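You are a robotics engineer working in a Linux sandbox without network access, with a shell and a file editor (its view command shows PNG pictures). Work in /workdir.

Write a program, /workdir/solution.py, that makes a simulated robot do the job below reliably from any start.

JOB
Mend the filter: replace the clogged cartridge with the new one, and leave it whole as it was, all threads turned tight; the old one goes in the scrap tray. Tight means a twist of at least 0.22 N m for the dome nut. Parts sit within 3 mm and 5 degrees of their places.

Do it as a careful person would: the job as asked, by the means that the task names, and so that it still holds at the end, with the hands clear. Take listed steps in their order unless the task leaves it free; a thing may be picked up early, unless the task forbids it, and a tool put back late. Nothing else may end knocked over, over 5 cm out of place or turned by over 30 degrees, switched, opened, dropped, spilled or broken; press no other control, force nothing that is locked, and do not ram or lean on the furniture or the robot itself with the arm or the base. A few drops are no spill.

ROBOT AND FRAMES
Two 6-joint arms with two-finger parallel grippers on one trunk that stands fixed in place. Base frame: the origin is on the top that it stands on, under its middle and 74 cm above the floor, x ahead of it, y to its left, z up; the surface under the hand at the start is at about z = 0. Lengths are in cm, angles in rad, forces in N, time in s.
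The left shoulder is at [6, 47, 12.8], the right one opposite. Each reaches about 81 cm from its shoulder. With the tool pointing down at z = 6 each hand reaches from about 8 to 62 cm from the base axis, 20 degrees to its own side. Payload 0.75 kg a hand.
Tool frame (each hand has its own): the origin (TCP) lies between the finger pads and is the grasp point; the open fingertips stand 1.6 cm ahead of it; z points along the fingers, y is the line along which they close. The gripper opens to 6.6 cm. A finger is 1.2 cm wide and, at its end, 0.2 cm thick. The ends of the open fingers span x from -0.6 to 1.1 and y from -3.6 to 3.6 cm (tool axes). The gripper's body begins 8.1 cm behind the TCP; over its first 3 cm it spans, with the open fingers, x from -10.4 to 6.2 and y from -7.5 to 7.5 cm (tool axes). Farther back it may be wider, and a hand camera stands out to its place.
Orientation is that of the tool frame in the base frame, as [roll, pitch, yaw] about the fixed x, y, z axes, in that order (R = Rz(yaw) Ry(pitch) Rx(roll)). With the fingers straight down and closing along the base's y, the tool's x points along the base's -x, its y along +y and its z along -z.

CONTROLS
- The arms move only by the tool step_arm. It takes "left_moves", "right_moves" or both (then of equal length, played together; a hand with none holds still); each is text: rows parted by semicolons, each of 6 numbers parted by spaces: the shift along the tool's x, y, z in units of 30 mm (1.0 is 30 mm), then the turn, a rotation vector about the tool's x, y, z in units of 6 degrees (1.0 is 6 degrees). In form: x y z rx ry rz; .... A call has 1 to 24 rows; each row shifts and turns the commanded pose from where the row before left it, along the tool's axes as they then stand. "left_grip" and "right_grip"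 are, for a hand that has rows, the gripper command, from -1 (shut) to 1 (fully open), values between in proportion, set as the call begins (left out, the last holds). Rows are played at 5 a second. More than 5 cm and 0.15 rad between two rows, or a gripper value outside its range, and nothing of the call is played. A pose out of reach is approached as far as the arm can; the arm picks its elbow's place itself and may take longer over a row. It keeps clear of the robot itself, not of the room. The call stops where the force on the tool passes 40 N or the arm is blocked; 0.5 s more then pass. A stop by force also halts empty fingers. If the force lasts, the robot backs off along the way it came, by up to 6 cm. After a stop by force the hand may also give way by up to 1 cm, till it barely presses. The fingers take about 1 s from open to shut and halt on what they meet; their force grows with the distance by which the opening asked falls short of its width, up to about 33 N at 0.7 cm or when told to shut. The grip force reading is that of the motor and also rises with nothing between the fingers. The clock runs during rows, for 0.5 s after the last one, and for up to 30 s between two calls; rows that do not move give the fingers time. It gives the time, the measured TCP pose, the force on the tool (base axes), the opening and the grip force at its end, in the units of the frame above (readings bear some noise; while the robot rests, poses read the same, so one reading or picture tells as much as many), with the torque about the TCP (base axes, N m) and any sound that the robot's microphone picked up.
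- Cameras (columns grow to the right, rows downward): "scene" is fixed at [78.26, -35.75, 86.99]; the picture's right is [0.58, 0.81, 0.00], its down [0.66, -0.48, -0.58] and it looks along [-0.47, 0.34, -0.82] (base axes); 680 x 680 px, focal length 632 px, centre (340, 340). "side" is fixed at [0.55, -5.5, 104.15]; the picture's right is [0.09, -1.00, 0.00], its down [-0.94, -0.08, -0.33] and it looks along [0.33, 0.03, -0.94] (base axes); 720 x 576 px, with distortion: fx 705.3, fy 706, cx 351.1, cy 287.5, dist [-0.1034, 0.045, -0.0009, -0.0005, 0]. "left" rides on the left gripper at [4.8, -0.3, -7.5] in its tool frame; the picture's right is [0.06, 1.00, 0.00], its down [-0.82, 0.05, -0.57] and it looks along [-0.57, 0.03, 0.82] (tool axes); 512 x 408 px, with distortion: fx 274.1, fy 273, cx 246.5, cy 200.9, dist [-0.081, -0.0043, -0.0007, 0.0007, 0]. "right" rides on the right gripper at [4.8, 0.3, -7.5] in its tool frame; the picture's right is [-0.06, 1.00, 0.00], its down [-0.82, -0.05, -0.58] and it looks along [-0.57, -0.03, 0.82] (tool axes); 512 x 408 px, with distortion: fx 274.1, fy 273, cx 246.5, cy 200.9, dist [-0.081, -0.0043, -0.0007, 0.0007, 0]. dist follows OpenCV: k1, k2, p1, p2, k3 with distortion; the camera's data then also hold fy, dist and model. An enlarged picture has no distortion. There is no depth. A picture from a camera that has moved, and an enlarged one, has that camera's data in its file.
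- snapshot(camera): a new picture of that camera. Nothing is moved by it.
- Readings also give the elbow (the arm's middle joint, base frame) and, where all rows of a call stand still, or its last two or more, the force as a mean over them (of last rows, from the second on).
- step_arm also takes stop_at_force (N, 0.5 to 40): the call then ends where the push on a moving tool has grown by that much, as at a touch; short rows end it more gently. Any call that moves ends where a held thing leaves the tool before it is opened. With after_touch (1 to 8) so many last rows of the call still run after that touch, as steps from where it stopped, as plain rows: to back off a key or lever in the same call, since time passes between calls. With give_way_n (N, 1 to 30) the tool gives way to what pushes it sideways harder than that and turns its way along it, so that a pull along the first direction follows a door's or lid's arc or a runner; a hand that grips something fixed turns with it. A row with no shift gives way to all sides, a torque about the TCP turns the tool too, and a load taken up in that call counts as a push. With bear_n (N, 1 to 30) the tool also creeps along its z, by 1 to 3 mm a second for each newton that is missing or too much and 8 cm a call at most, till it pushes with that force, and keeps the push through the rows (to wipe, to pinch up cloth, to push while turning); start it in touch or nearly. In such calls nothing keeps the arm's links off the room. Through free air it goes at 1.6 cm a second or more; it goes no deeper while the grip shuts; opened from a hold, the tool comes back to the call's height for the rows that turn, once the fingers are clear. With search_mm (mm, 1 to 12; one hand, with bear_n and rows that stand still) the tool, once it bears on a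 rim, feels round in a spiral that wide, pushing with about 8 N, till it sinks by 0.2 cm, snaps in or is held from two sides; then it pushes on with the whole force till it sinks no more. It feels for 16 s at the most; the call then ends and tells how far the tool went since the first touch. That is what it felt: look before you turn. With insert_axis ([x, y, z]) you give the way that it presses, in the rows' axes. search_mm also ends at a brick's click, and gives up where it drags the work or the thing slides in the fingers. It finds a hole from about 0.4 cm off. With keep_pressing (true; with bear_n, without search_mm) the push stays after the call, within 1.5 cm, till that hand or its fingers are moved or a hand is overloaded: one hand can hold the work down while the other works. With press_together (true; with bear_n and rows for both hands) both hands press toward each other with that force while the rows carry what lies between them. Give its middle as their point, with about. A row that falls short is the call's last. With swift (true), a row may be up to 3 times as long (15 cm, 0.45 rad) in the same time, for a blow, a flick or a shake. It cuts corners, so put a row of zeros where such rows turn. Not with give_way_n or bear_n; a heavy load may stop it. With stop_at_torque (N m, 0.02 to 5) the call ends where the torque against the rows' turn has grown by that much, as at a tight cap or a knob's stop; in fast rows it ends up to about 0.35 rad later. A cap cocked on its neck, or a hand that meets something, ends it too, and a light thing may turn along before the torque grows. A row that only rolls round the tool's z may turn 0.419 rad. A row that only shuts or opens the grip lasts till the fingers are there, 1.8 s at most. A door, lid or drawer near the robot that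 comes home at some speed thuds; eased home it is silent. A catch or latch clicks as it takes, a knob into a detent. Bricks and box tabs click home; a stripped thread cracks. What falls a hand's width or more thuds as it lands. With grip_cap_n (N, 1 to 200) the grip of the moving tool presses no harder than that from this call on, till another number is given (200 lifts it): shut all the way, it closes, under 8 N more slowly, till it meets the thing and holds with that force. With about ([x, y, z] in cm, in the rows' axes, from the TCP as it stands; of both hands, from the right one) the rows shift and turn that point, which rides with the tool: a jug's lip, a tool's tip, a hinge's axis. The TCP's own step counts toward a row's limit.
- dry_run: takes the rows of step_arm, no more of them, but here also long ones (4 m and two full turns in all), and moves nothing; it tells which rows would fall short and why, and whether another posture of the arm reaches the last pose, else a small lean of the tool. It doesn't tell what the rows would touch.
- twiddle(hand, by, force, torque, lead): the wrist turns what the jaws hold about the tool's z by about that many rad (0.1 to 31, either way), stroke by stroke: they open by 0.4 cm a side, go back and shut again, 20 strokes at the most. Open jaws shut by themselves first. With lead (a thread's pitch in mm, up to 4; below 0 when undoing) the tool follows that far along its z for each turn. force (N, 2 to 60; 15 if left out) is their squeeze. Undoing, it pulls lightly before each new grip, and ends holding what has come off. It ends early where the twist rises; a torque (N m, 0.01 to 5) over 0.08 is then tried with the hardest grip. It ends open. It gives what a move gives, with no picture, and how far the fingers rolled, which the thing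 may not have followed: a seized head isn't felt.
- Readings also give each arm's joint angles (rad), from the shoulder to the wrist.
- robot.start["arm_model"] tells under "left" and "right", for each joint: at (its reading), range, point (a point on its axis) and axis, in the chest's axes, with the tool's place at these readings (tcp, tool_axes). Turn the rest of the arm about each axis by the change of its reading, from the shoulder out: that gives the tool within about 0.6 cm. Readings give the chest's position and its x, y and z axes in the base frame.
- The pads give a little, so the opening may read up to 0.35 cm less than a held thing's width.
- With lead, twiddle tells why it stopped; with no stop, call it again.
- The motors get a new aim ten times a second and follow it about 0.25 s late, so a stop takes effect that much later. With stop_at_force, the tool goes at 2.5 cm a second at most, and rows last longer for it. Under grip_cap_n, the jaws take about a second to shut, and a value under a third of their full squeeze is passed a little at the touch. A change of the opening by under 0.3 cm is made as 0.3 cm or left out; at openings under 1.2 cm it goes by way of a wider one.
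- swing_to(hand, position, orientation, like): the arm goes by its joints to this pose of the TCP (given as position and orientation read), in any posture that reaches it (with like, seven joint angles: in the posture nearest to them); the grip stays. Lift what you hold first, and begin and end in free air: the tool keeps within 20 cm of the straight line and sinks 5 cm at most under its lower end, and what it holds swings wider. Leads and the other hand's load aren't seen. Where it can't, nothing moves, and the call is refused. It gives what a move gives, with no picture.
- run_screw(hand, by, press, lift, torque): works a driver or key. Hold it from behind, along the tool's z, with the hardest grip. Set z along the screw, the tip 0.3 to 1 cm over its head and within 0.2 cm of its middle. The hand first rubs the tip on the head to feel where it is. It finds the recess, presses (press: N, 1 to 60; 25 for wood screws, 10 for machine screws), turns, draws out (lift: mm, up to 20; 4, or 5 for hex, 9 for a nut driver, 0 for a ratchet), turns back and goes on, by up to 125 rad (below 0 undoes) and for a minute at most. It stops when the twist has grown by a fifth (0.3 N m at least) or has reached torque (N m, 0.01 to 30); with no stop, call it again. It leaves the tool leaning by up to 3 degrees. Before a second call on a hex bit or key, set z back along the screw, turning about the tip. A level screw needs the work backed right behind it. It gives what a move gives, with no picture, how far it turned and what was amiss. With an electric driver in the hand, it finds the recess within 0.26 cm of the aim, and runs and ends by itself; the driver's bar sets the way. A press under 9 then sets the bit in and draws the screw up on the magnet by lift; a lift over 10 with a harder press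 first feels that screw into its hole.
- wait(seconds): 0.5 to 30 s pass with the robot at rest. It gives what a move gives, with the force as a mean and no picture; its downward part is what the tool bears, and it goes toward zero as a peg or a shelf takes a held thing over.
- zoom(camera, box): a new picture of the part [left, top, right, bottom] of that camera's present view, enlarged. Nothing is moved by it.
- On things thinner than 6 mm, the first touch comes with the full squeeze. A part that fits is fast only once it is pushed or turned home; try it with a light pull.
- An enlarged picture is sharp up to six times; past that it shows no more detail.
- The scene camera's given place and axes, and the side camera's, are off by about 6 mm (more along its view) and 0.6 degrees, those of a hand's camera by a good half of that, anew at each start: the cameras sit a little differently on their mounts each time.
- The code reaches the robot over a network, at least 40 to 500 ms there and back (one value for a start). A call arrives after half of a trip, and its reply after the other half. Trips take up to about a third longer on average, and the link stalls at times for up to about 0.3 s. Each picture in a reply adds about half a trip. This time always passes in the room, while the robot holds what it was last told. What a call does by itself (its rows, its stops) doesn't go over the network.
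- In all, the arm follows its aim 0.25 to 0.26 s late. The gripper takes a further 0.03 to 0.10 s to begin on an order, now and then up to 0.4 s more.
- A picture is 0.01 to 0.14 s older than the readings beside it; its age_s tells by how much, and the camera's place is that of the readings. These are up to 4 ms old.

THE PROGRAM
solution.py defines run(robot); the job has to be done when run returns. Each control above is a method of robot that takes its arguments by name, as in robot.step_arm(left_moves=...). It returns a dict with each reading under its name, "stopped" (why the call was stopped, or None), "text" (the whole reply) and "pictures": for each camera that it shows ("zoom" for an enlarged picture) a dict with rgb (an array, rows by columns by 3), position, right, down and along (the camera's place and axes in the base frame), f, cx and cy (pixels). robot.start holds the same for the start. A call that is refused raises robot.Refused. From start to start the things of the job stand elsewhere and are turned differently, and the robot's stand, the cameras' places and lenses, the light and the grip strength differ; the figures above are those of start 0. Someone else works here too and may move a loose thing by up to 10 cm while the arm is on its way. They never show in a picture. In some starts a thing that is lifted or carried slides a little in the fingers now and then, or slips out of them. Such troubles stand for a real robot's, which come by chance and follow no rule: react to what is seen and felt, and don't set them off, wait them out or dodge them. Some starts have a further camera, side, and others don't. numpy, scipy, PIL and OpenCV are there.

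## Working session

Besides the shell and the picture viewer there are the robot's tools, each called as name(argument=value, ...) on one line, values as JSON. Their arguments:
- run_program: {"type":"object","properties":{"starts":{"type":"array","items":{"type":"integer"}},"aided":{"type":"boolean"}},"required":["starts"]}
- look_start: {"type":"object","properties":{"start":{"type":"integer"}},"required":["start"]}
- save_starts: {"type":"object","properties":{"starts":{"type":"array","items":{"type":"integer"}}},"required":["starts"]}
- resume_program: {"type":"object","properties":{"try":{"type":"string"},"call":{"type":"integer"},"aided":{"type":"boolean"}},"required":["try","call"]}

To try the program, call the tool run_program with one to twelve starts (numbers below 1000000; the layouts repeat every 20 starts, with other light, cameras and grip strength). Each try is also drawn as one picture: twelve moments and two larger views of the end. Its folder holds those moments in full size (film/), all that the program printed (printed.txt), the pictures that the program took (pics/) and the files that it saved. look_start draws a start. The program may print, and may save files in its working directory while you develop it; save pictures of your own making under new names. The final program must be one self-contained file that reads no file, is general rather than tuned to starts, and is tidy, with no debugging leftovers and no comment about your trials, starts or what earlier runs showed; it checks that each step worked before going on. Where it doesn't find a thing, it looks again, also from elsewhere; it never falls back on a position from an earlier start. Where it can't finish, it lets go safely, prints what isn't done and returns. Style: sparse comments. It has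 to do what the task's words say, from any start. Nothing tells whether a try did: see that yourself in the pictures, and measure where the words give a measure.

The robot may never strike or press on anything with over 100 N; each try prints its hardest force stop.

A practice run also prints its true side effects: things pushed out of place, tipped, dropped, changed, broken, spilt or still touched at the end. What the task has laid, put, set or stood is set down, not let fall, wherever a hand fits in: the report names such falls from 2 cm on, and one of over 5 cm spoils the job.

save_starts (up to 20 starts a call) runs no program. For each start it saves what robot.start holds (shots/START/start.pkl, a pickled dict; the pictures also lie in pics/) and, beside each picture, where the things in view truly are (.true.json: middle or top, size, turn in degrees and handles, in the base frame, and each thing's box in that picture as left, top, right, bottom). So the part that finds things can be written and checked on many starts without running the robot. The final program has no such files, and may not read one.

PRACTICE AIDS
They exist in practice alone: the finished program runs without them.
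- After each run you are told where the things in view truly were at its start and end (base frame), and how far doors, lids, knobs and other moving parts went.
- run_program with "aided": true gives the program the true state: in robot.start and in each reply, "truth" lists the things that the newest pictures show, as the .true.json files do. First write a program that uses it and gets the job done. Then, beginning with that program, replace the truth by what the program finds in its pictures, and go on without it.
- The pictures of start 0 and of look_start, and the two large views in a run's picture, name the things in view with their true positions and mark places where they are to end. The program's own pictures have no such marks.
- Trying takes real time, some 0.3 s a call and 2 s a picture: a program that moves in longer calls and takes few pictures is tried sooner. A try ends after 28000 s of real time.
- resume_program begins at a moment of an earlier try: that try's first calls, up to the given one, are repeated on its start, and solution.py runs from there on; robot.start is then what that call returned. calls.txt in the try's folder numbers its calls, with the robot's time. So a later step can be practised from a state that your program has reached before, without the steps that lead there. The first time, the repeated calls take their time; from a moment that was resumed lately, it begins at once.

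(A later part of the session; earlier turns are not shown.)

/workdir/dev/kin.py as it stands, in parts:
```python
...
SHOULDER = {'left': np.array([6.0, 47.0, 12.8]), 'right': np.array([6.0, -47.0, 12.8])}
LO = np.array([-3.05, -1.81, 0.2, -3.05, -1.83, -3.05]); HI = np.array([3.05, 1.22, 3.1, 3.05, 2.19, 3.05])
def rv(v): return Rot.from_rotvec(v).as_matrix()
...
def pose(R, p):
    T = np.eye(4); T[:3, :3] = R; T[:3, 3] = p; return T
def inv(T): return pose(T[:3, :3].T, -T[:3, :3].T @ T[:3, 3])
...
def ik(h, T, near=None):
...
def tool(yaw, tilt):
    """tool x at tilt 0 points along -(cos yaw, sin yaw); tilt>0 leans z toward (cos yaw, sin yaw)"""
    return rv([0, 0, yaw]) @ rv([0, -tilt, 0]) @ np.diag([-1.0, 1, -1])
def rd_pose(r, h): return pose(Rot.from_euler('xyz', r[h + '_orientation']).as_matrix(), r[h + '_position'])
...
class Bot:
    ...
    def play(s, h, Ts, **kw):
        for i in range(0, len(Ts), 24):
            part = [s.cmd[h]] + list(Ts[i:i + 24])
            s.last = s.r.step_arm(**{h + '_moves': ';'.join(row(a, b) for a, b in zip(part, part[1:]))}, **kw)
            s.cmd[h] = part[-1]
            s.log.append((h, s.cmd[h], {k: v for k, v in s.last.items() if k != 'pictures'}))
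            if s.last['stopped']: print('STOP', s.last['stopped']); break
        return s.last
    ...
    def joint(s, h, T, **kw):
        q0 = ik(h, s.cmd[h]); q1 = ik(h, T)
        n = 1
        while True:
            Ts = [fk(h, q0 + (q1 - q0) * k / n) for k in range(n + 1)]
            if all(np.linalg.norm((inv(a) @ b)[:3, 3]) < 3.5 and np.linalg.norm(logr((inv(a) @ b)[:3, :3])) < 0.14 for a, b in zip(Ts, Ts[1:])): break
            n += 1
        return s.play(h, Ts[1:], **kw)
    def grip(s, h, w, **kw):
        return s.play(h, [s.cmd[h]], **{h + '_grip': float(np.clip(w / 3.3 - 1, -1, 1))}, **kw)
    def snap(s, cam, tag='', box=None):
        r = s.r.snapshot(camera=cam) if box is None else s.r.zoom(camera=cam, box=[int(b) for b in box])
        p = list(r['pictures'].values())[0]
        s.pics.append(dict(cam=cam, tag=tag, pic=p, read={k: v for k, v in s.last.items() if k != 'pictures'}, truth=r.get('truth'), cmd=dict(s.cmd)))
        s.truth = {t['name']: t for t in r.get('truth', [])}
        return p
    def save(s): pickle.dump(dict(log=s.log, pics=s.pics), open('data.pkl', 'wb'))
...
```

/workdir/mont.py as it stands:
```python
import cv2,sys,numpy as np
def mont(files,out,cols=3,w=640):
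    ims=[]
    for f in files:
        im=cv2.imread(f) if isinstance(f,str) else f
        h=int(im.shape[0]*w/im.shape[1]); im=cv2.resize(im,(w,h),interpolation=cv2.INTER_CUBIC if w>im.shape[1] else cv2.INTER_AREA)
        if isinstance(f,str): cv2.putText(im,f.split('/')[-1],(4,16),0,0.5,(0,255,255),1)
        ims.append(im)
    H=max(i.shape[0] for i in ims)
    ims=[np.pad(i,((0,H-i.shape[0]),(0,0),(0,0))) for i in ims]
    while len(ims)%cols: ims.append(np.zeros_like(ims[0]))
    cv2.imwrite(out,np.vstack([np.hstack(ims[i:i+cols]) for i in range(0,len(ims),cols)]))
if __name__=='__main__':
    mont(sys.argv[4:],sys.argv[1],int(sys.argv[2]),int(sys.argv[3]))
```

View /workdir/my/a.png

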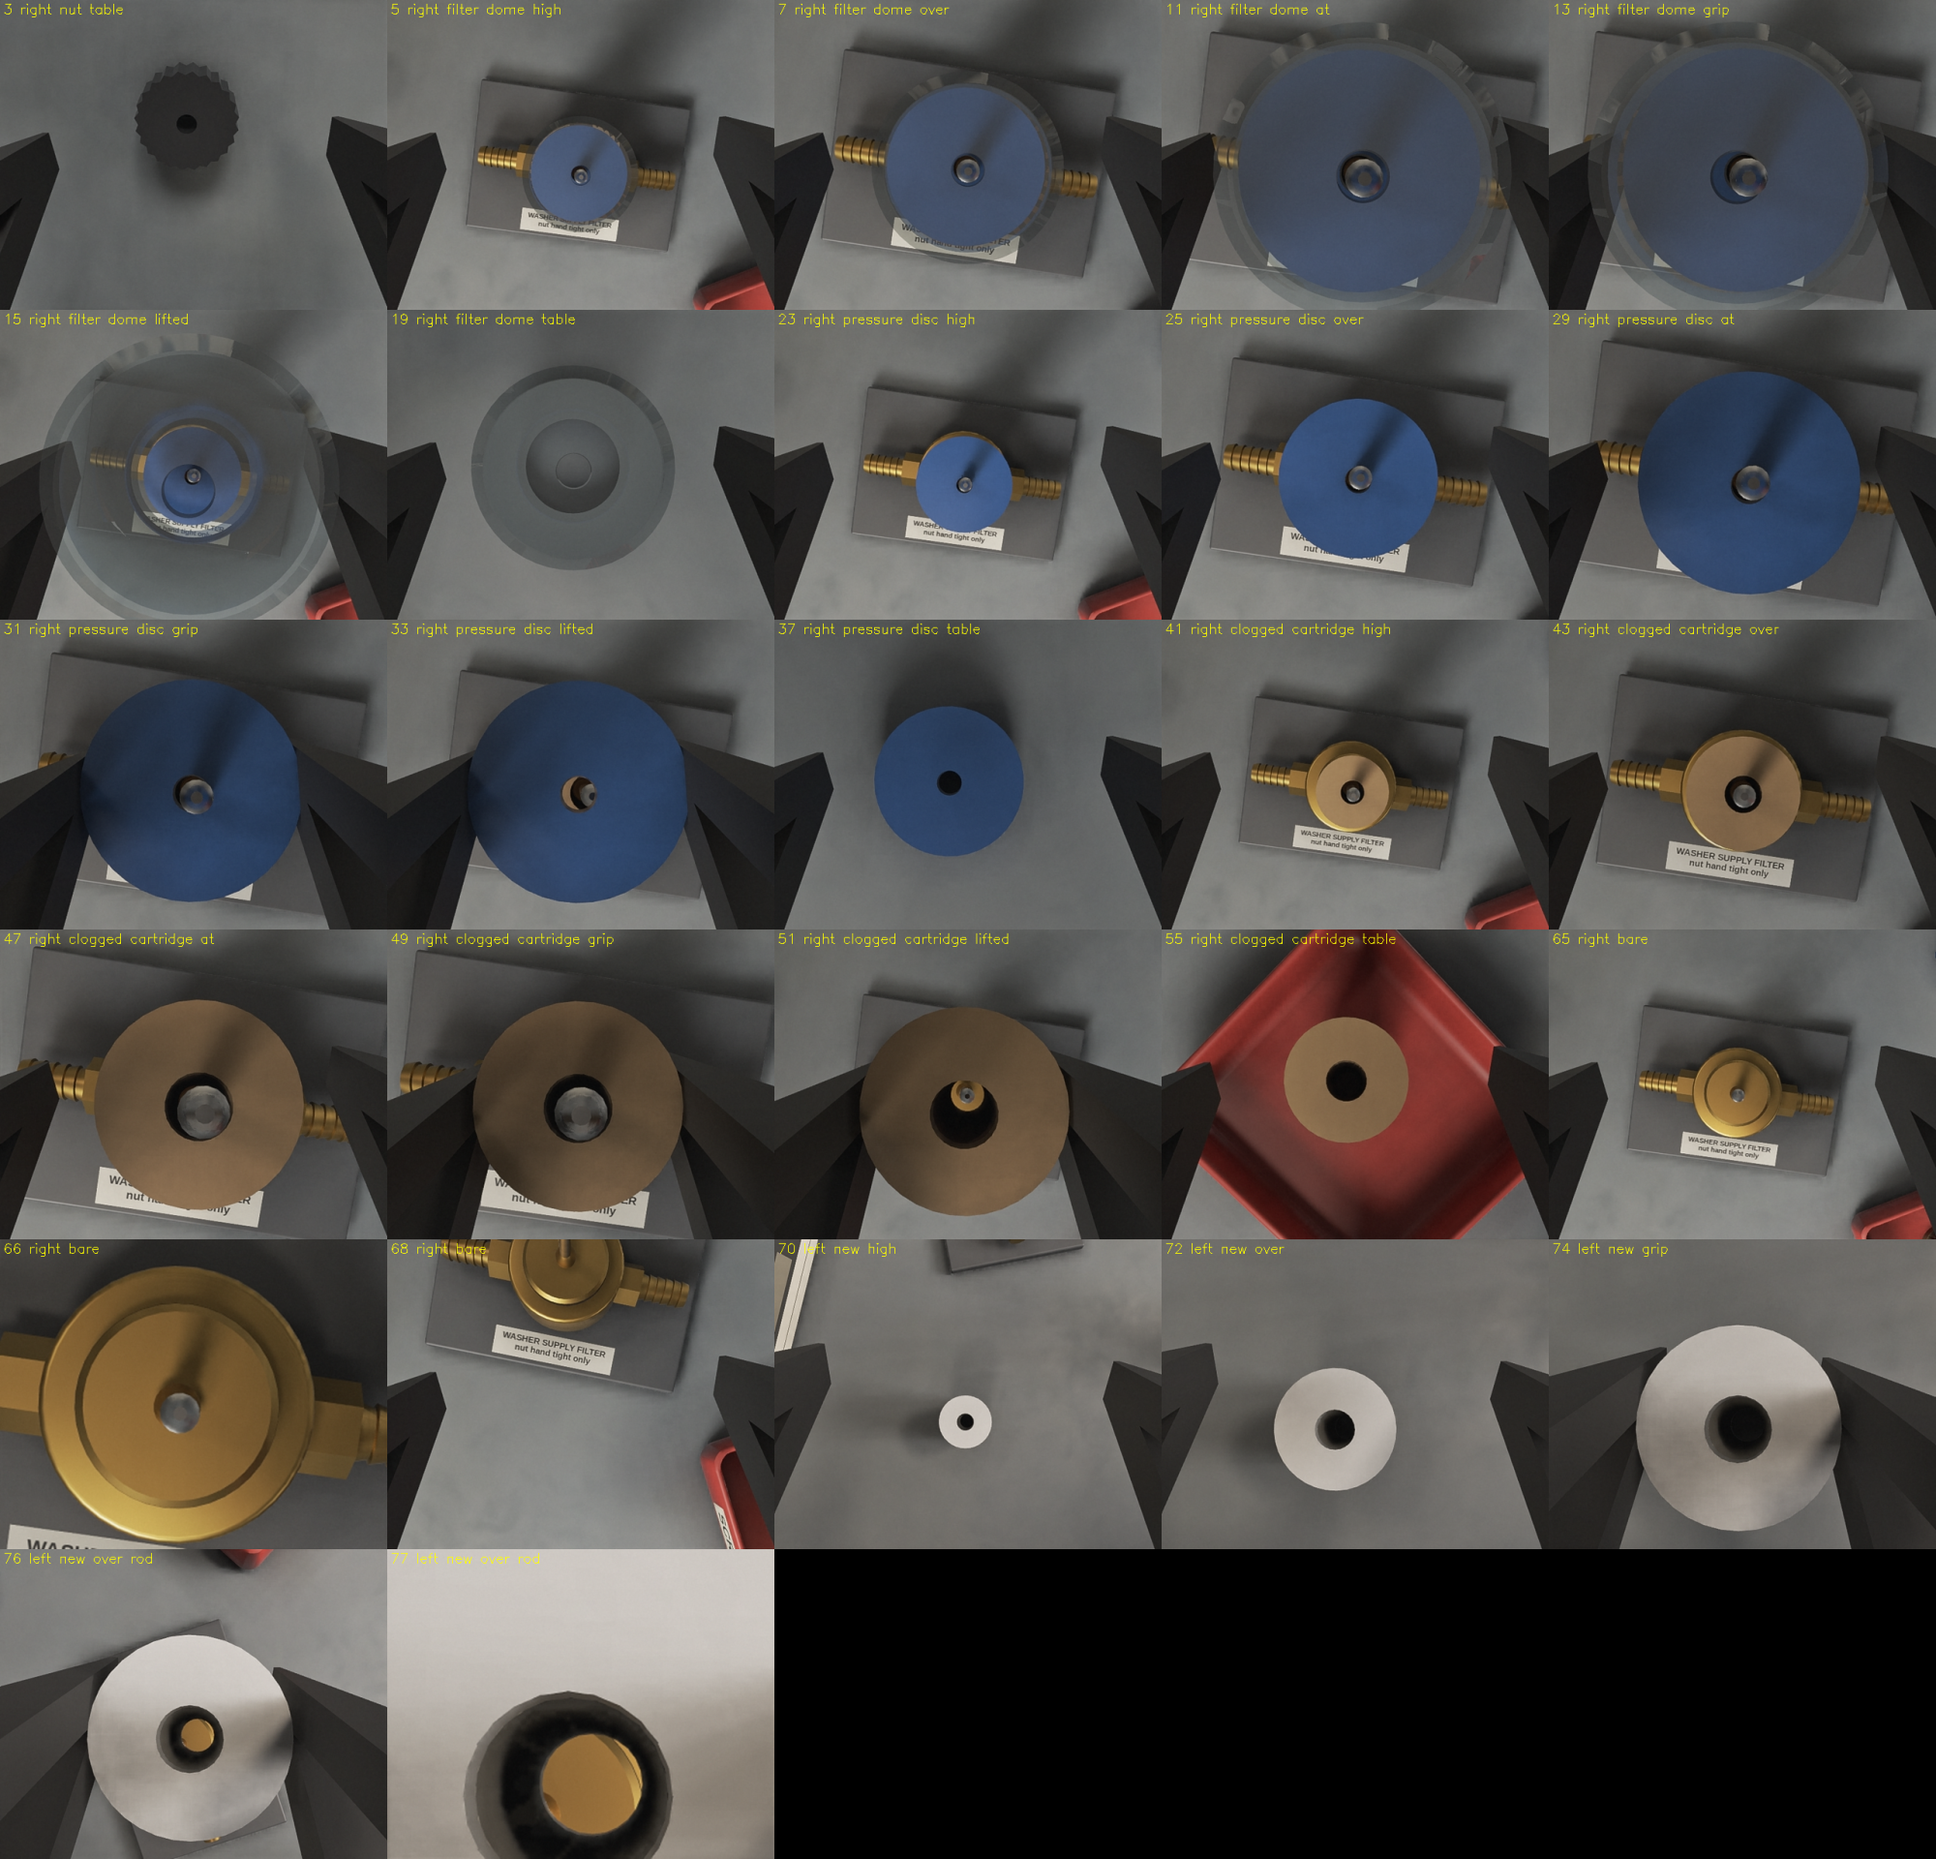

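View /workdir/my/b.png

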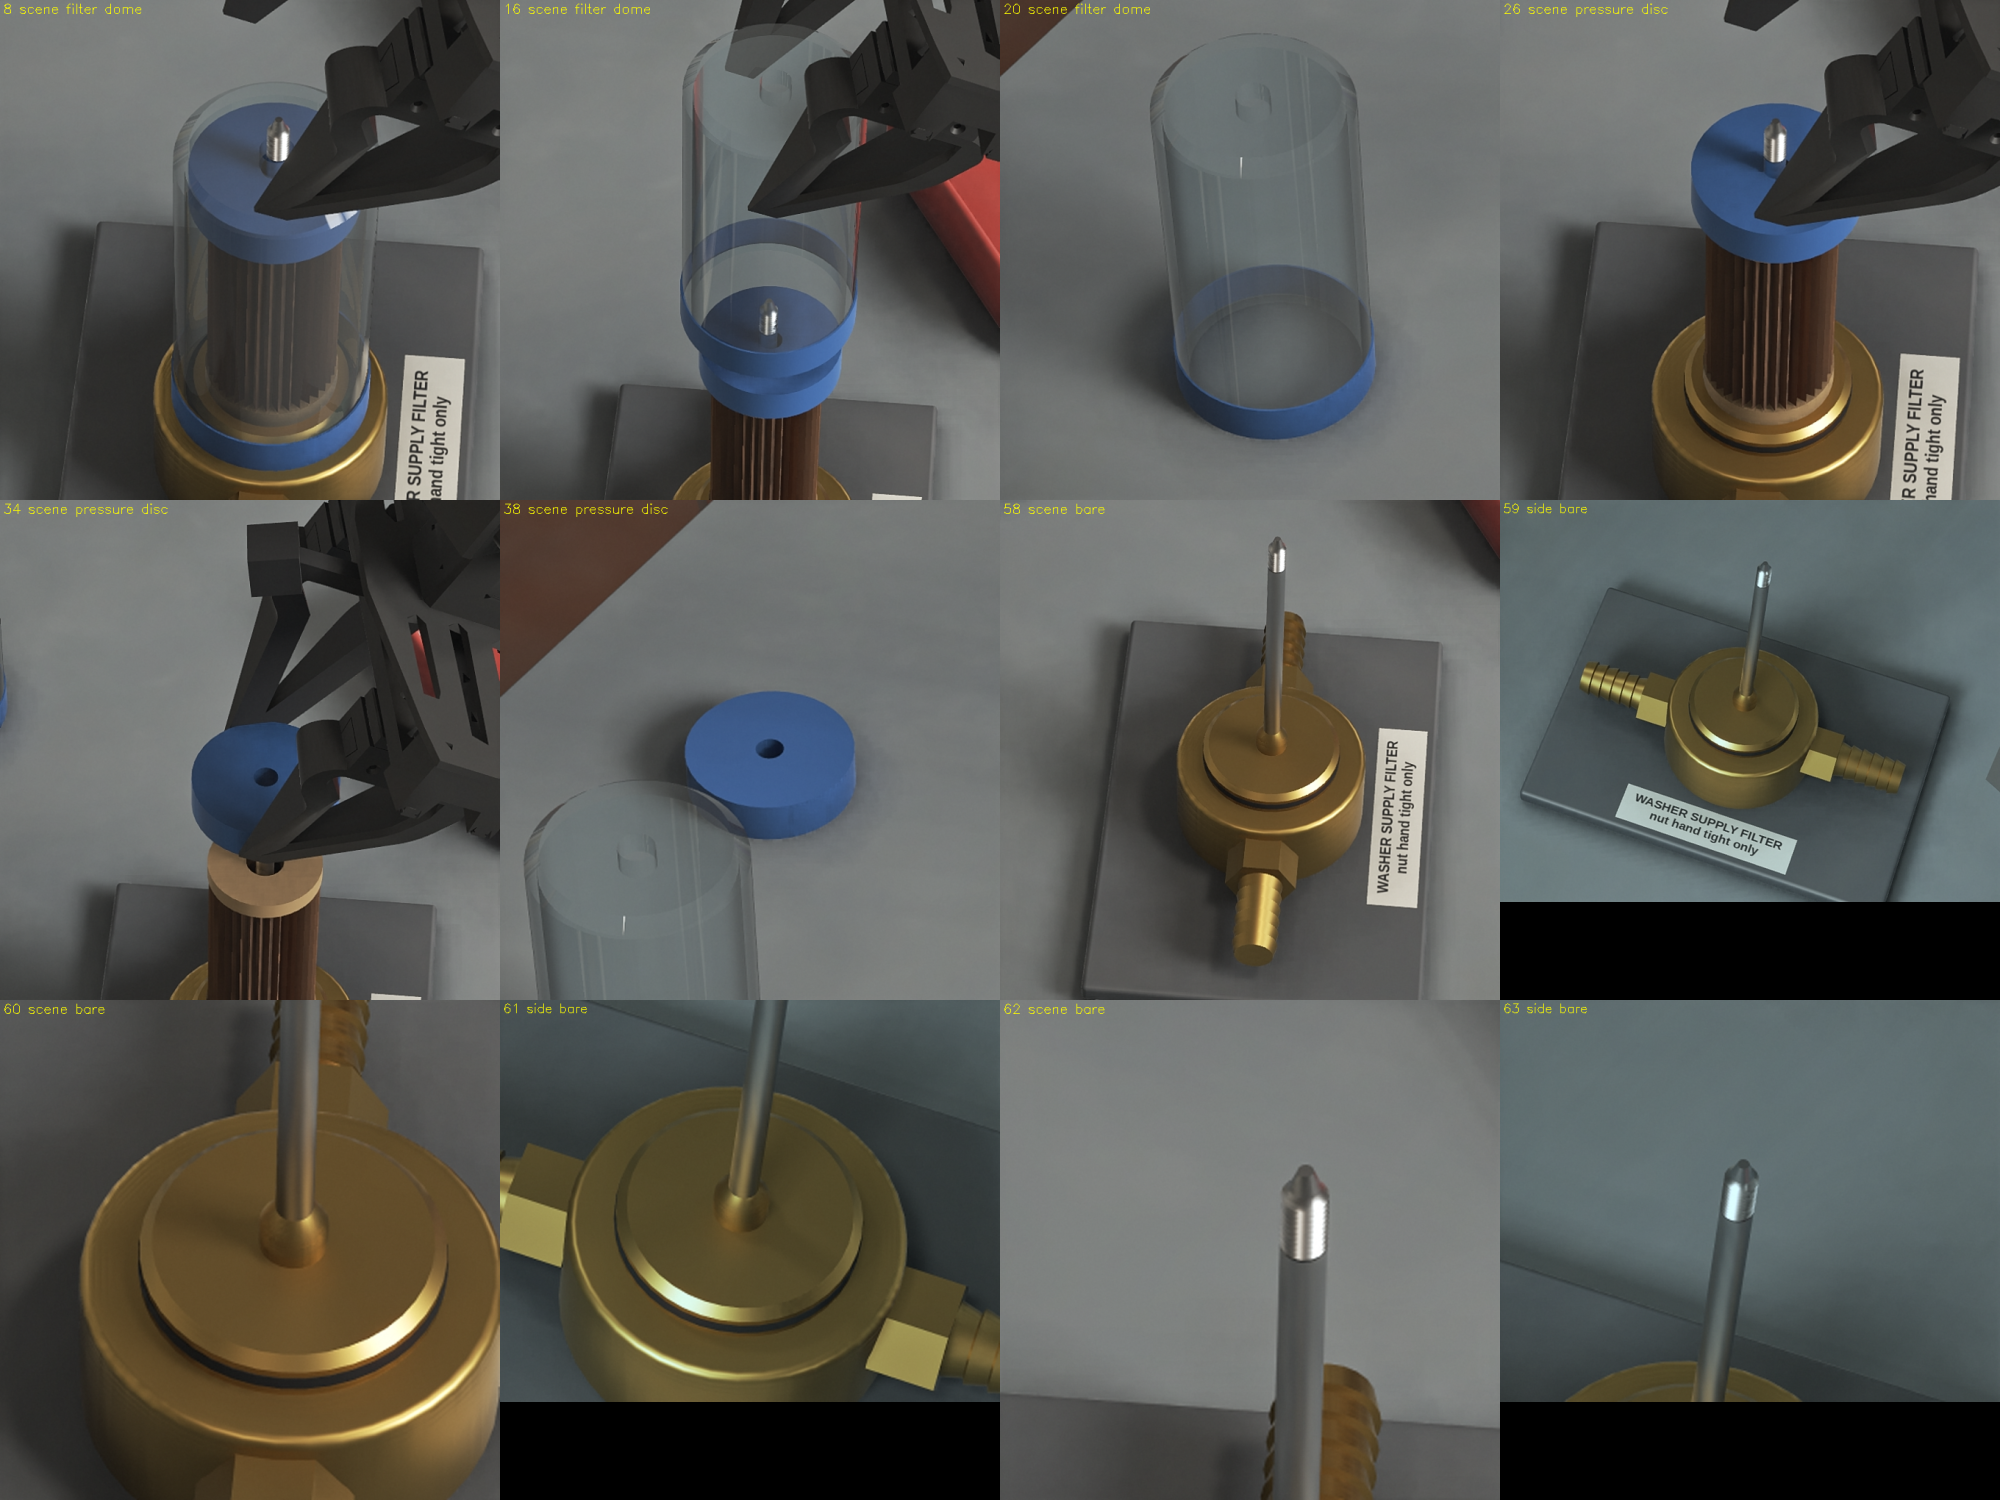

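```bash
cd /workdir; cat > dev/vis0.py <<'E'
from scipy import ndimage
from scipy.optimize import least_squares
CH = {'light': (1/3, 1/3, 1/3), 'dark': (-1/3, -1/3, -1/3), 'blue': (-1, 0, 1), 'warm': (1, 0, -1), 'red': (1, -1, 0), 'any': (0, 0, 0)}
class View:
    def __init__(s, p):
        s.p = p; s.f = np.array([p['f'], p.get('fy', p['f'])]); s.c = np.array([p['cx'], p['cy']]) - 0.5
        rgb = p['rgb']
        if 'dist' in p: rgb = cv2.undistort(rgb, np.array([[s.f[0], 0, s.c[0]], [0, s.f[1], s.c[1]], [0, 0, 1]]), np.array(p['dist'], float))
        s.rgb = rgb; s.img = cv2.GaussianBlur(rgb.astype(np.float32), (0, 0), 0.9)
        s.T = pose(Rot.from_matrix(np.c_[p['right'], p['down'], p['along']]).as_matrix(), p['position'])
    def px(s, X): return X[..., :2] / X[..., 2:] * s.f + s.c
def tf(T, X): return X @ T[:3, :3].T + T[:3, 3]
def ring(r, z, n=60, a=None):
    a = np.arange(n) * 2 * np.pi / n if a is None else a; o = np.c_[np.cos(a), np.sin(a), 0 * a]
    return o * r + [0, 0, z], np.c_[-o[:, 1], o[:, 0], 0 * a], o
def seg(a, b, out, n=12):
    t = (np.arange(n)[:, None] + 1) / (n + 1); a = np.array(a, float); b = np.array(b, float)
    return a + t * (b - a), np.tile((b - a) / np.linalg.norm(b - a), (n, 1)), np.tile(np.array(out, float), (n, 1))
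def rect(x0, x1, y0, y1, z, n=12):
    return [np.vstack(k) for k in zip(seg([x0, y0, z], [x1, y0, z], [0, -1, 0], 2*n), seg([x0, y1, z], [x1, y1, z], [0, 1, 0], 2*n), seg([x0, y0, z], [x0, y1, z], [-1, 0, 0], n), seg([x1, y0, z], [x1, y1, z], [1, 0, 0], n))]
def search(v, T, X, D, O, ch, reach):
    u = v.px(tf(T, X)); t = v.px(tf(T, X + 0.01 * D)) - u; t /= np.linalg.norm(t, axis=1)[:, None] + 1e-12
    n = np.c_[t[:, 1], -t[:, 0]]; n *= np.sign(np.sum(n * (v.px(tf(T, X + 0.01 * O)) - u), 1))[:, None]
    k = np.arange(-reach - 2, reach + 3)
    P = 0
    for o in (-2, 0, 2):
        g = (u[:, None] + k[None, :, None] * n[:, None] + o * t[:, None]).astype(np.float32)
        P = P + cv2.remap(v.img, g[..., 0], g[..., 1], cv2.INTER_LINEAR, borderMode=cv2.BORDER_REPLICATE) / 3
    G = (P[:, :-2] - P[:, 2:]) / 2
    S = np.linalg.norm(G, axis=2) / 1.7 if ch == 'any' else G @ np.array(CH[ch])
    pk = (S[:, 1:-1] >= S[:, :-2]) & (S[:, 1:-1] > S[:, 2:])
    i = np.argmax(S[:, 1:-1] * pk * (1 - 0.5 * (k[2:-2] / reach) ** 2), 1) + 1; r = np.arange(len(u))
    a, b, c = S[r, i - 1], S[r, i], S[r, i + 1]
    off = k[i + 1] + np.clip(0.5 * (a - c) / (a - 2 * b + c - 1e-9), -1, 1)
    H, W = v.img.shape[:2]
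    ok = (b > 1.2) & pk[r, i - 1] & (u[:, 0] > 3) & (u[:, 0] < W - 4) & (u[:, 1] > 3) & (u[:, 1] < H - 4)
    return u + off[:, None] * n, n, ok
def hidden(X, eye, r, z0, z1):
    d = eye - X; t0 = (z0 - X[:, 2]) / d[:, 2]; t1 = (z1 - X[:, 2]) / d[:, 2]
    lo = np.maximum(np.minimum(t0, t1), 0.002); hi = np.minimum(np.maximum(t0, t1), 1)
    t = np.clip(-np.sum(X[:, :2] * d[:, :2], 1) / (np.sum(d[:, :2] ** 2, 1) + 1e-9), lo, hi)
    return (hi > lo) & (np.linalg.norm(X[:, :2] + t[:, None] * d[:, :2], axis=1) < r)
E
cat > /tmp/a.py <<'E'
exec(open('dev/kin.py').read());exec(open('dev/vis0.py').read())
import sys; sys.path.insert(0,'.')
from mont import mont
np.set_printoptions(precision=3,suppress=True,linewidth=200)
P=pickle.load(open('runs/009_start17/data.pkl','rb'))['pics']
print({k:v for k,v in P[65]['pic'].items() if k!='rgb'},{k:v for k,v in P[66]['pic'].items() if k!='rgb'})
ids=[58,59,65,68,66,61]
V=[View(P[i]['pic']) for i in ids]
H=pose(rv([0,0,np.radians(-62)]),[31.3,-8.2,0])
dims=dict(lx=3.3,ly0=-5.5,ly1=-3.9,pz=0.8,px=8.5,py=6.0,R=3.4,Rz=3.9,sr=2.3,br=0.6,tz=15.4)
def model(d,eye):
    out=[(rect(-d['lx'],d['lx'],d['ly0'],d['ly1'],d['pz']),'light'),(rect(-d['px'],d['px'],-d['py'],d['py'],d['pz']),'any'),(ring(d['R'],d['Rz']),'warm'),(ring(d['sr'],4.8),'any')]
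    return out
Ts=[inv(v.T)@H for v in V]
ims=[]
for v,T in zip(V,Ts):
    eye=inv(T)[:3,3]; im=v.rgb[:,:,::-1].copy()
    for (X,D,O),ch in model(dims,eye)+[(ring(.3,15.4,10),0)]:
        for u in v.px(tf(T,X)): cv2.circle(im,tuple(np.round(u).astype(int)),1,(0,255,0),-1)
    ims.append(im)
mont(ims,'my/a.png',3,600)
E
python3 /tmp/a.py
```

```text
{'position': array([31.54, -8.34, 34.44]), 'right': array([ 0.554, -0.832, -0.016]), 'down': array([-0.826, -0.552,  0.111]), 'along': array([-0.101, -0.048, -0.994]), 'f': 526.2, 'cx': 257.3, 'cy': 263.7, 'age_s': 0.025} {'position': array([31.54, -8.34, 34.45]), 'right': array([ 0.554, -0.832, -0.017]), 'down': array([-0.826, -0.552,  0.111]), 'along': array([-0.101, -0.048, -0.994]), 'f': 1621.1, 'cx': 258.9, 'cy': 365.4, 'age_s': 0.034}
```

View /workdir/my/a.png

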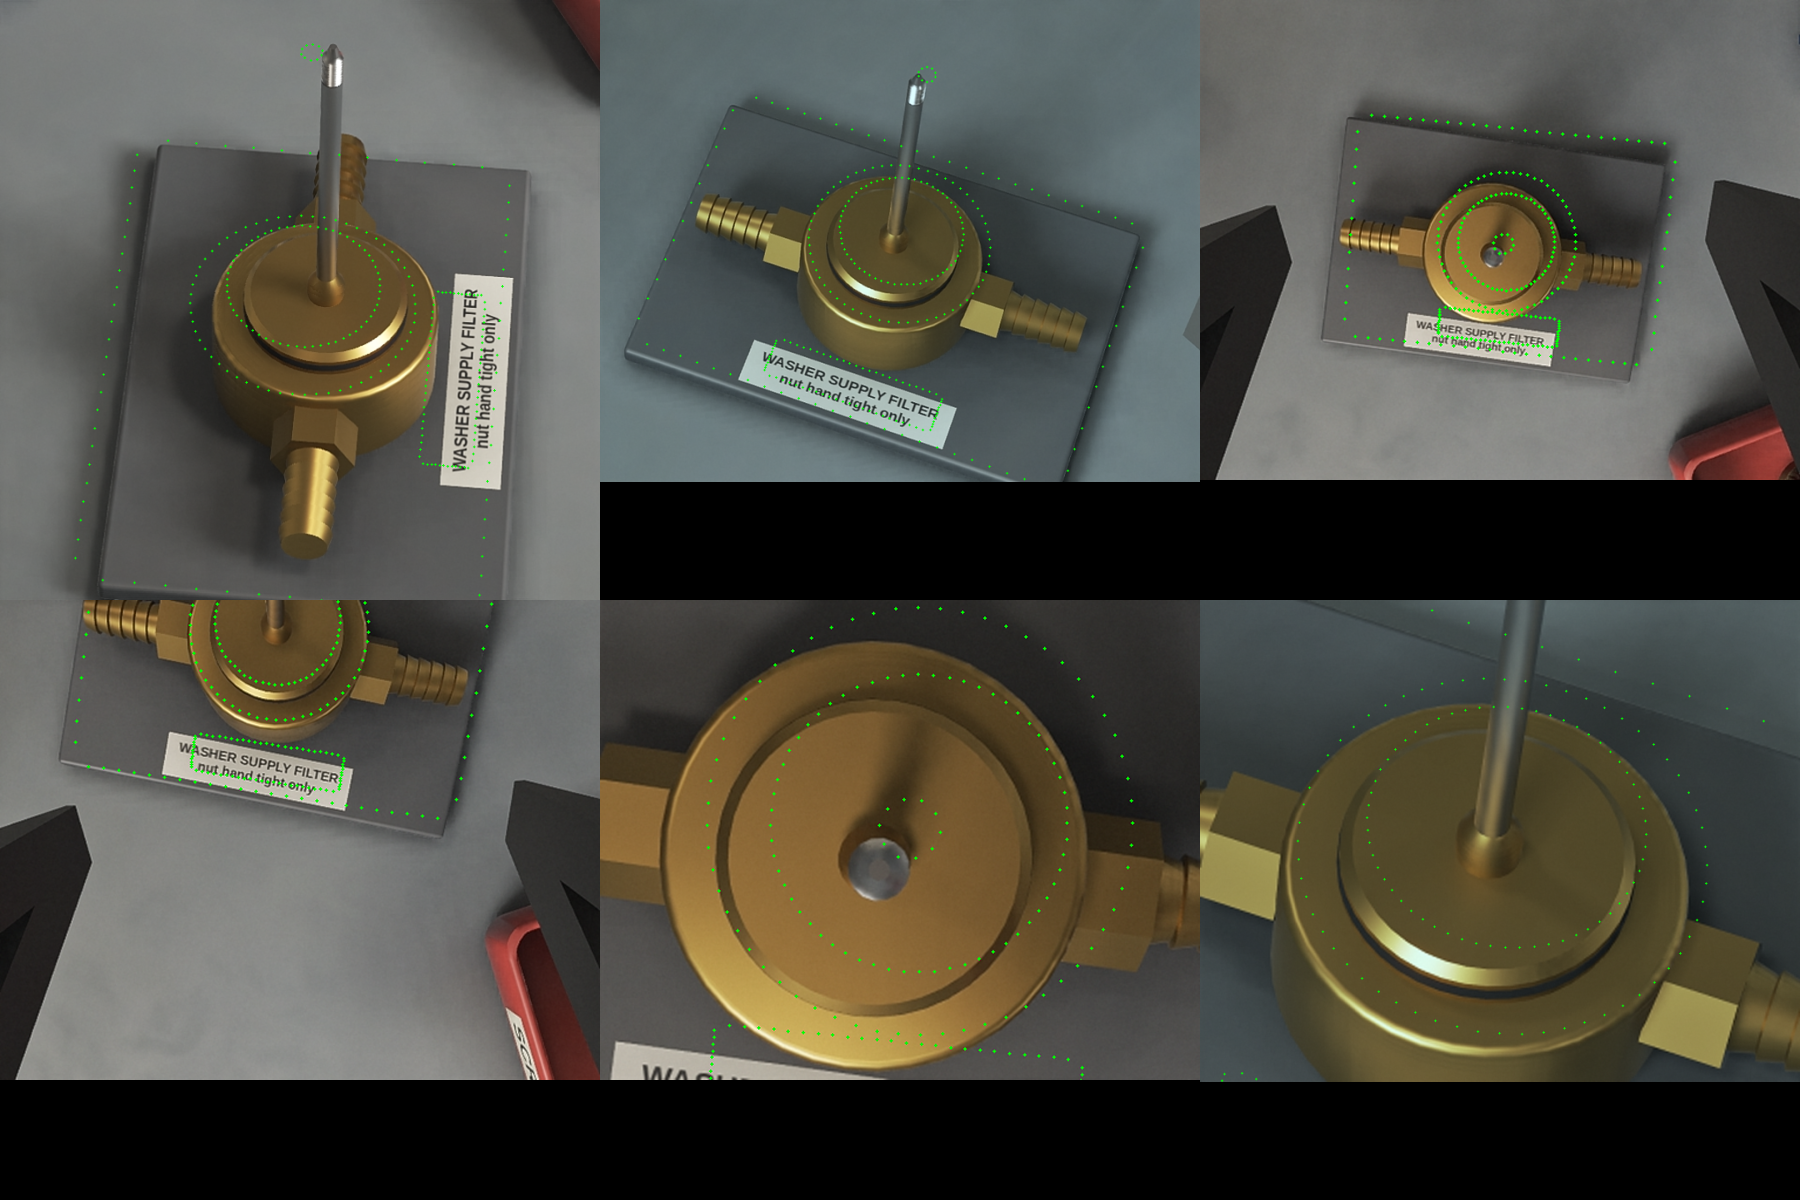

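```bash
cd /workdir; cat > dev/e6.py <<'E'
def run(robot):
    b=Bot(robot); T={t['name']:t for t in robot.start['truth']}
    for h in SHOULDER: b.cmd[h]=pose(tool(0,0),b.cmd[h][:3,3]+[0,0,0.85])
    F=np.array(T['filter head']['centre'][:2]+[0])
    park={'left':pose(tool(0,0.2),[26,47,34]),'right':pose(tool(0,0.2),[26,-47,34])}
    for h in SHOULDER: b.joint(h,park[h])
    box=np.array([[x,y,0.8] for x in(-8.5,8.5) for y in(-6,6)]+[[x,y,15] for x in(-2.5,2.5) for y in(-2.5,2.5)])@rv([0,0,np.radians(T['filter head']['yaw'])]).T+F
    for h in SHOULDER:
        p=robot.start['pictures'][h]; mount=inv(rd_pose(robot.start,h))@pose(np.c_[p['right'],p['down'],p['along']],p['position'])
        d=F-SHOULDER[h]; az=np.arctan2(d[1],d[0]); sg=1 if h=='right' else -1
        def shot(T,tag):
            q=ik(h,T)
            if q is None or (q<LO).any() or (q>HI).any() or q[2]<0.4: print('skip',h,tag); return
            b.joint(h,T); b.play(h,[b.cmd[h]]*2)
            C=inv(rd_pose(b.last,h)@mount); X=box@C[:3,:3].T+C[:3,3]; u=X[:,:2]/X[:,2:]*268+[246,201]
            c=(u.max(0)+u.min(0))/2; w=max((np.ptp(u,axis=0)+40)*[1,1.255])/2*np.array([1,0.797]); w=np.minimum(w,[256,204]); c=np.clip(c,w,[512,408]-w)
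            b.snap(h,tag,np.r_[c-w,c+w])
        for w in (6.6,3.3,1.5):
            b.grip(h,w); b.snap(h,'fingers',[118,70,374,274])
        b.grip(h,6.6); b.snap(h,'full',[0,0,512,408]); b.snap(h,'snap')
        e=np.array([np.cos(az),np.sin(az),0]); n=np.array([-e[1],e[0],0])
        R=tool(az+sg*(np.pi-0.35),-0.52)
        b.joint(h,pose(tool(az,0.4),F-10*e+[0,0,30]))
        for o in ((0,0,27),(0,0,20),(0,0,27),(0,0,31),(0,0,27),(7,0,25),(0,0,27),(-7,0,25),(0,0,27),(0,5,25),(0,0,27),(0,-5,25),(0,0,27),(-11,0,20)):
            shot(pose(R,F+o[0]*e+o[1]*n+[0,0,o[2]]),'top %d %d %d'%o)
        b.joint(h,pose(R,F+[0,0,25]))
        shot(pose(tool(az+sg*(np.pi-0.8),-0.52),F+[0,0,24]),'topyaw')
        shot(pose(tool(az+sg*(np.pi-0.35),-0.8),F+[0,0,24]),'tilt8')
        shot(pose(tool(az+sg*(np.pi-0.35),-0.3),F+[0,0,22]),'tilt3')
        lean=0
        while True:
            q=ik(h,pose(tool(az,lean),F+[0,0,21]))
            if q is not None and q[2]>0.5: break
            lean+=0.02
        for r in (-2.6,-1.3,0,1.3,2.6,0):
            shot(pose(tool(az,lean)@rv([0,0,sg*r]),F+[0,0,21]),'vert %.2f %.1f'%(lean,r))
        b.joint(h,pose(tool(az,0.4),F-10*e+[0,0,30])); b.joint(h,park[h])
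    b.save()
E
cat dev/kin.py dev/e6.py > solution.py
```

```text
(no output)
```

run_program(starts=[25,28,33,34,22,21], aided=true)

```text
start 25: the program ran to its end; ended at 173 s after 166 calls; force stops 0; side effects: none; picture: runs/010_start25/film.png
truly, at the start (base frame, cm): filter head middle [22.0, 1.5, 8.0], turned -110.0 degrees; new cartridge middle [17.0, 18.6, 4.0], turned -73.0 degrees; pressure disc middle [22.0, 1.5, 13.4], turned -110.0 degrees; filter dome middle [22.0, 1.5, 9.4], turned -110.0 degrees; dome nut middle [22.0, 1.5, 15.4], turned -110.0 degrees; clogged cartridge middle [22.0, 1.5, 8.8], turned -110.0 degrees; scrap top [16.3, -25.4, 0.4], turned -107.0 degrees; filter leaflet middle [43.8, 30.3, 13.3], turned -93.0 degrees; scrap tray middle [16.3, -25.4, 1.8], turned -107.0 degrees
truly, at the end (base frame, cm): filter head middle [22.0, 1.5, 8.0], turned -110.0 degrees; new cartridge middle [17.0, 18.6, 4.0], turned -73.0 degrees; pressure disc middle [22.0, 1.5, 13.4], turned -110.0 degrees; filter dome middle [22.0, 1.5, 9.4], turned -110.0 degrees; dome nut middle [22.0, 1.5, 15.4], turned -110.0 degrees; clogged cartridge middle [22.0, 1.5, 8.8], turned -110.0 degrees; scrap top [16.3, -25.4, 0.4], turned -107.0 degrees; filter leaflet middle [43.8, 30.3, 13.3], turned -93.0 degrees; scrap tray middle [16.3, -25.4, 1.8], turned -107.0 degrees

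start 28: the program ran to its end; ended at 196 s after 166 calls; force stops 0; side effects: none; picture: runs/010_start28/film.png
truly, at the start (base frame, cm): filter head middle [25.5, 2.0, 8.0], turned -98.0 degrees; new cartridge middle [20.7, 24.9, 4.0], turned -112.0 degrees; pressure disc middle [25.5, 2.0, 13.4], turned -98.0 degrees; filter dome middle [25.5, 2.0, 9.4], turned -98.0 degrees; dome nut middle [25.5, 2.0, 15.4], turned -98.0 degrees; clogged cartridge middle [25.5, 2.0, 8.8], turned -98.0 degrees; scrap top [30.4, -20.8, 0.4], turned -119.0 degrees; scrap tray middle [30.4, -20.8, 1.8], turned -119.0 degrees; filter leaflet middle [43.8, 37.4, 13.3], turned -84.0 degrees
truly, at the end (base frame, cm): filter head middle [25.5, 2.0, 8.0], turned -98.0 degrees; new cartridge middle [20.7, 24.9, 4.0], turned -112.0 degrees; pressure disc middle [25.5, 2.0, 13.4], turned -98.0 degrees; filter dome middle [25.5, 2.0, 9.4], turned -98.0 degrees; dome nut middle [25.5, 2.0, 15.4], turned -98.0 degrees; clogged cartridge middle [25.5, 2.0, 8.8], turned -98.0 degrees; scrap top [30.4, -20.8, 0.4], turned -119.0 degrees; filter leaflet middle [43.8, 37.4, 13.3], turned -84.0 degrees; scrap tray middle [30.4, -20.8, 1.8], turned -119.0 degrees

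start 33: the program ran to its end; ended at 189 s after 166 calls; force stops 0; side effects: none; picture: runs/010_start33/film.png
truly, at the start (base frame, cm): filter head middle [19.8, 1.5, 8.0], turned -82.0 degrees; new cartridge middle [15.6, 27.1, 4.0], turned -105.0 degrees; pressure disc middle [19.8, 1.5, 13.4], turned -82.0 degrees; filter dome middle [19.8, 1.5, 9.4], turned -82.0 degrees; dome nut middle [19.8, 1.5, 15.4], turned -82.0 degrees; clogged cartridge middle [19.8, 1.5, 8.8], turned -82.0 degrees; scrap top [21.7, -20.6, 0.4], turned -112.0 degrees; filter leaflet middle [40.7, 35.2, 13.3], turned -86.0 degrees; scrap tray middle [21.7, -20.6, 1.8], turned -112.0 degrees
truly, at the end (base frame, cm): filter head middle [19.8, 1.5, 8.0], turned -82.0 degrees; new cartridge middle [15.6, 27.1, 4.0], turned -105.0 degrees; pressure disc middle [19.8, 1.5, 13.4], turned -82.0 degrees; filter dome middle [19.8, 1.5, 9.4], turned -82.0 degrees; dome nut middle [19.8, 1.5, 15.4], turned -82.0 degrees; clogged cartridge middle [19.8, 1.5, 8.8], turned -82.0 degrees; scrap top [21.7, -20.6, 0.4], turned -112.0 degrees; filter leaflet middle [40.7, 35.2, 13.3], turned -86.0 degrees; scrap tray middle [21.7, -20.6, 1.8], turned -112.0 degrees

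start 34: the program ran to its end; ended at 227 s after 166 calls; force stops 0; side effects: none; picture: runs/010_start34/film.png
truly, at the start (base frame, cm): filter head middle [20.9, 2.8, 8.0], turned -87.0 degrees; new cartridge middle [17.8, 17.6, 4.0], turned -104.0 degrees; pressure disc middle [20.9, 2.8, 13.4], turned -87.0 degrees; filter dome middle [20.9, 2.8, 9.4], turned -87.0 degrees; dome nut middle [20.9, 2.8, 15.4], turned -87.0 degrees; clogged cartridge middle [20.9, 2.8, 8.8], turned -87.0 degrees; scrap top [23.6, -31.0, 0.4], turned -93.0 degrees; filter leaflet middle [40.8, 23.8, 13.3], turned -84.0 degrees; scrap tray middle [23.6, -31.0, 1.8], turned -93.0 degrees
truly, at the end (base frame, cm): filter head middle [20.9, 2.8, 8.0], turned -87.0 degrees; new cartridge middle [17.8, 17.6, 4.0], turned -104.0 degrees; pressure disc middle [20.9, 2.8, 13.4], turned -87.0 degrees; filter dome middle [20.9, 2.8, 9.4], turned -87.0 degrees; dome nut middle [20.9, 2.8, 15.4], turned -87.0 degrees; clogged cartridge middle [20.9, 2.8, 8.8], turned -87.0 degrees; scrap top [23.6, -31.0, 0.4], turned -93.0 degrees; scrap tray middle [23.6, -31.0, 1.8], turned -93.0 degrees; filter leaflet middle [40.8, 23.8, 13.3], turned -84.0 degrees

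start 22: the program ran to its end; ended at 182 s after 166 calls; force stops 0; side effects: none; picture: runs/010_start22/film.png
truly, at the start (base frame, cm): filter head middle [29.3, 1.9, 8.0], turned -89.0 degrees; new cartridge middle [26.6, 25.5, 4.0], turned -94.0 degrees; pressure disc middle [29.3, 1.9, 13.4], turned -89.0 degrees; filter dome middle [29.3, 1.9, 9.4], turned -89.0 degrees; dome nut middle [29.3, 1.9, 15.4], turned -89.0 degrees; clogged cartridge middle [29.3, 1.9, 8.8], turned -89.0 degrees; scrap top [29.6, -16.9, 0.4], turned -83.0 degrees; scrap tray middle [29.6, -16.9, 1.8], turned -83.0 degrees; filter leaflet middle [51.1, 30.9, 13.3], turned -84.0 degrees
truly, at the end (base frame, cm): filter head middle [29.3, 1.9, 8.0], turned -89.0 degrees; new cartridge middle [26.6, 25.5, 4.0], turned -94.0 degrees; pressure disc middle [29.3, 1.9, 13.4], turned -89.0 degrees; filter dome middle [29.3, 1.9, 9.4], turned -89.0 degrees; dome nut middle [29.3, 1.9, 15.4], turned -89.0 degrees; clogged cartridge middle [29.3, 1.9, 8.8], turned -89.0 degrees; scrap top [29.6, -16.9, 0.4], turned -83.0 degrees; filter leaflet middle [51.1, 30.9, 13.3], turned -84.0 degrees; scrap tray middle [29.6, -16.9, 1.8], turned -83.0 degrees

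start 21: the program ran to its end; ended at 185 s after 163 calls; force stops 0; side effects: none; picture: runs/010_start21/film.png
truly, at the start (base frame, cm): filter head middle [31.5, -1.8, 8.0], turned -94.0 degrees; new cartridge middle [27.0, 18.9, 4.0], turned -121.0 degrees; pressure disc middle [31.5, -1.8, 13.4], turned -94.0 degrees; filter dome middle [31.5, -1.8, 9.4], turned -94.0 degrees; dome nut middle [31.5, -1.8, 15.4], turned -94.0 degrees; clogged cartridge middle [31.5, -1.8, 8.8], turned -94.0 degrees; scrap top [30.9, -21.3, 0.4], turned -91.0 degrees; scrap tray middle [30.9, -21.3, 1.8], turned -91.0 degrees; filter leaflet middle [54.0, 30.7, 13.3], turned -91.0 degrees
truly, at the end (base frame, cm): filter head middle [31.5, -1.8, 8.0], turned -94.0 degrees; new cartridge middle [27.0, 18.9, 4.0], turned -121.0 degrees; pressure disc middle [31.5, -1.8, 13.4], turned -94.0 degrees; filter dome middle [31.5, -1.8, 9.4], turned -94.0 degrees; dome nut middle [31.5, -1.8, 15.4], turned -94.0 degrees; clogged cartridge middle [31.5, -1.8, 8.8], turned -94.0 degrees; scrap top [30.9, -21.3, 0.4], turned -91.0 degrees; filter leaflet middle [54.0, 30.7, 13.3], turned -91.0 degrees; scrap tray middle [30.9, -21.3, 1.8], turned -91.0 degrees
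skip left top 7 0 25
```

```bash
cd /workdir; ls runs; du -sh runs; df -h . | tail -1
```

```text
002_start1
003_start0
004_start1
005_start17
006_start17
006_start3
007_start17
008_start17
009_start17
010_start21
010_start22
010_start25
010_start28
010_start33
010_start34
516M	runs
/dev/vda        252G  2.0G   80G   3% /
```

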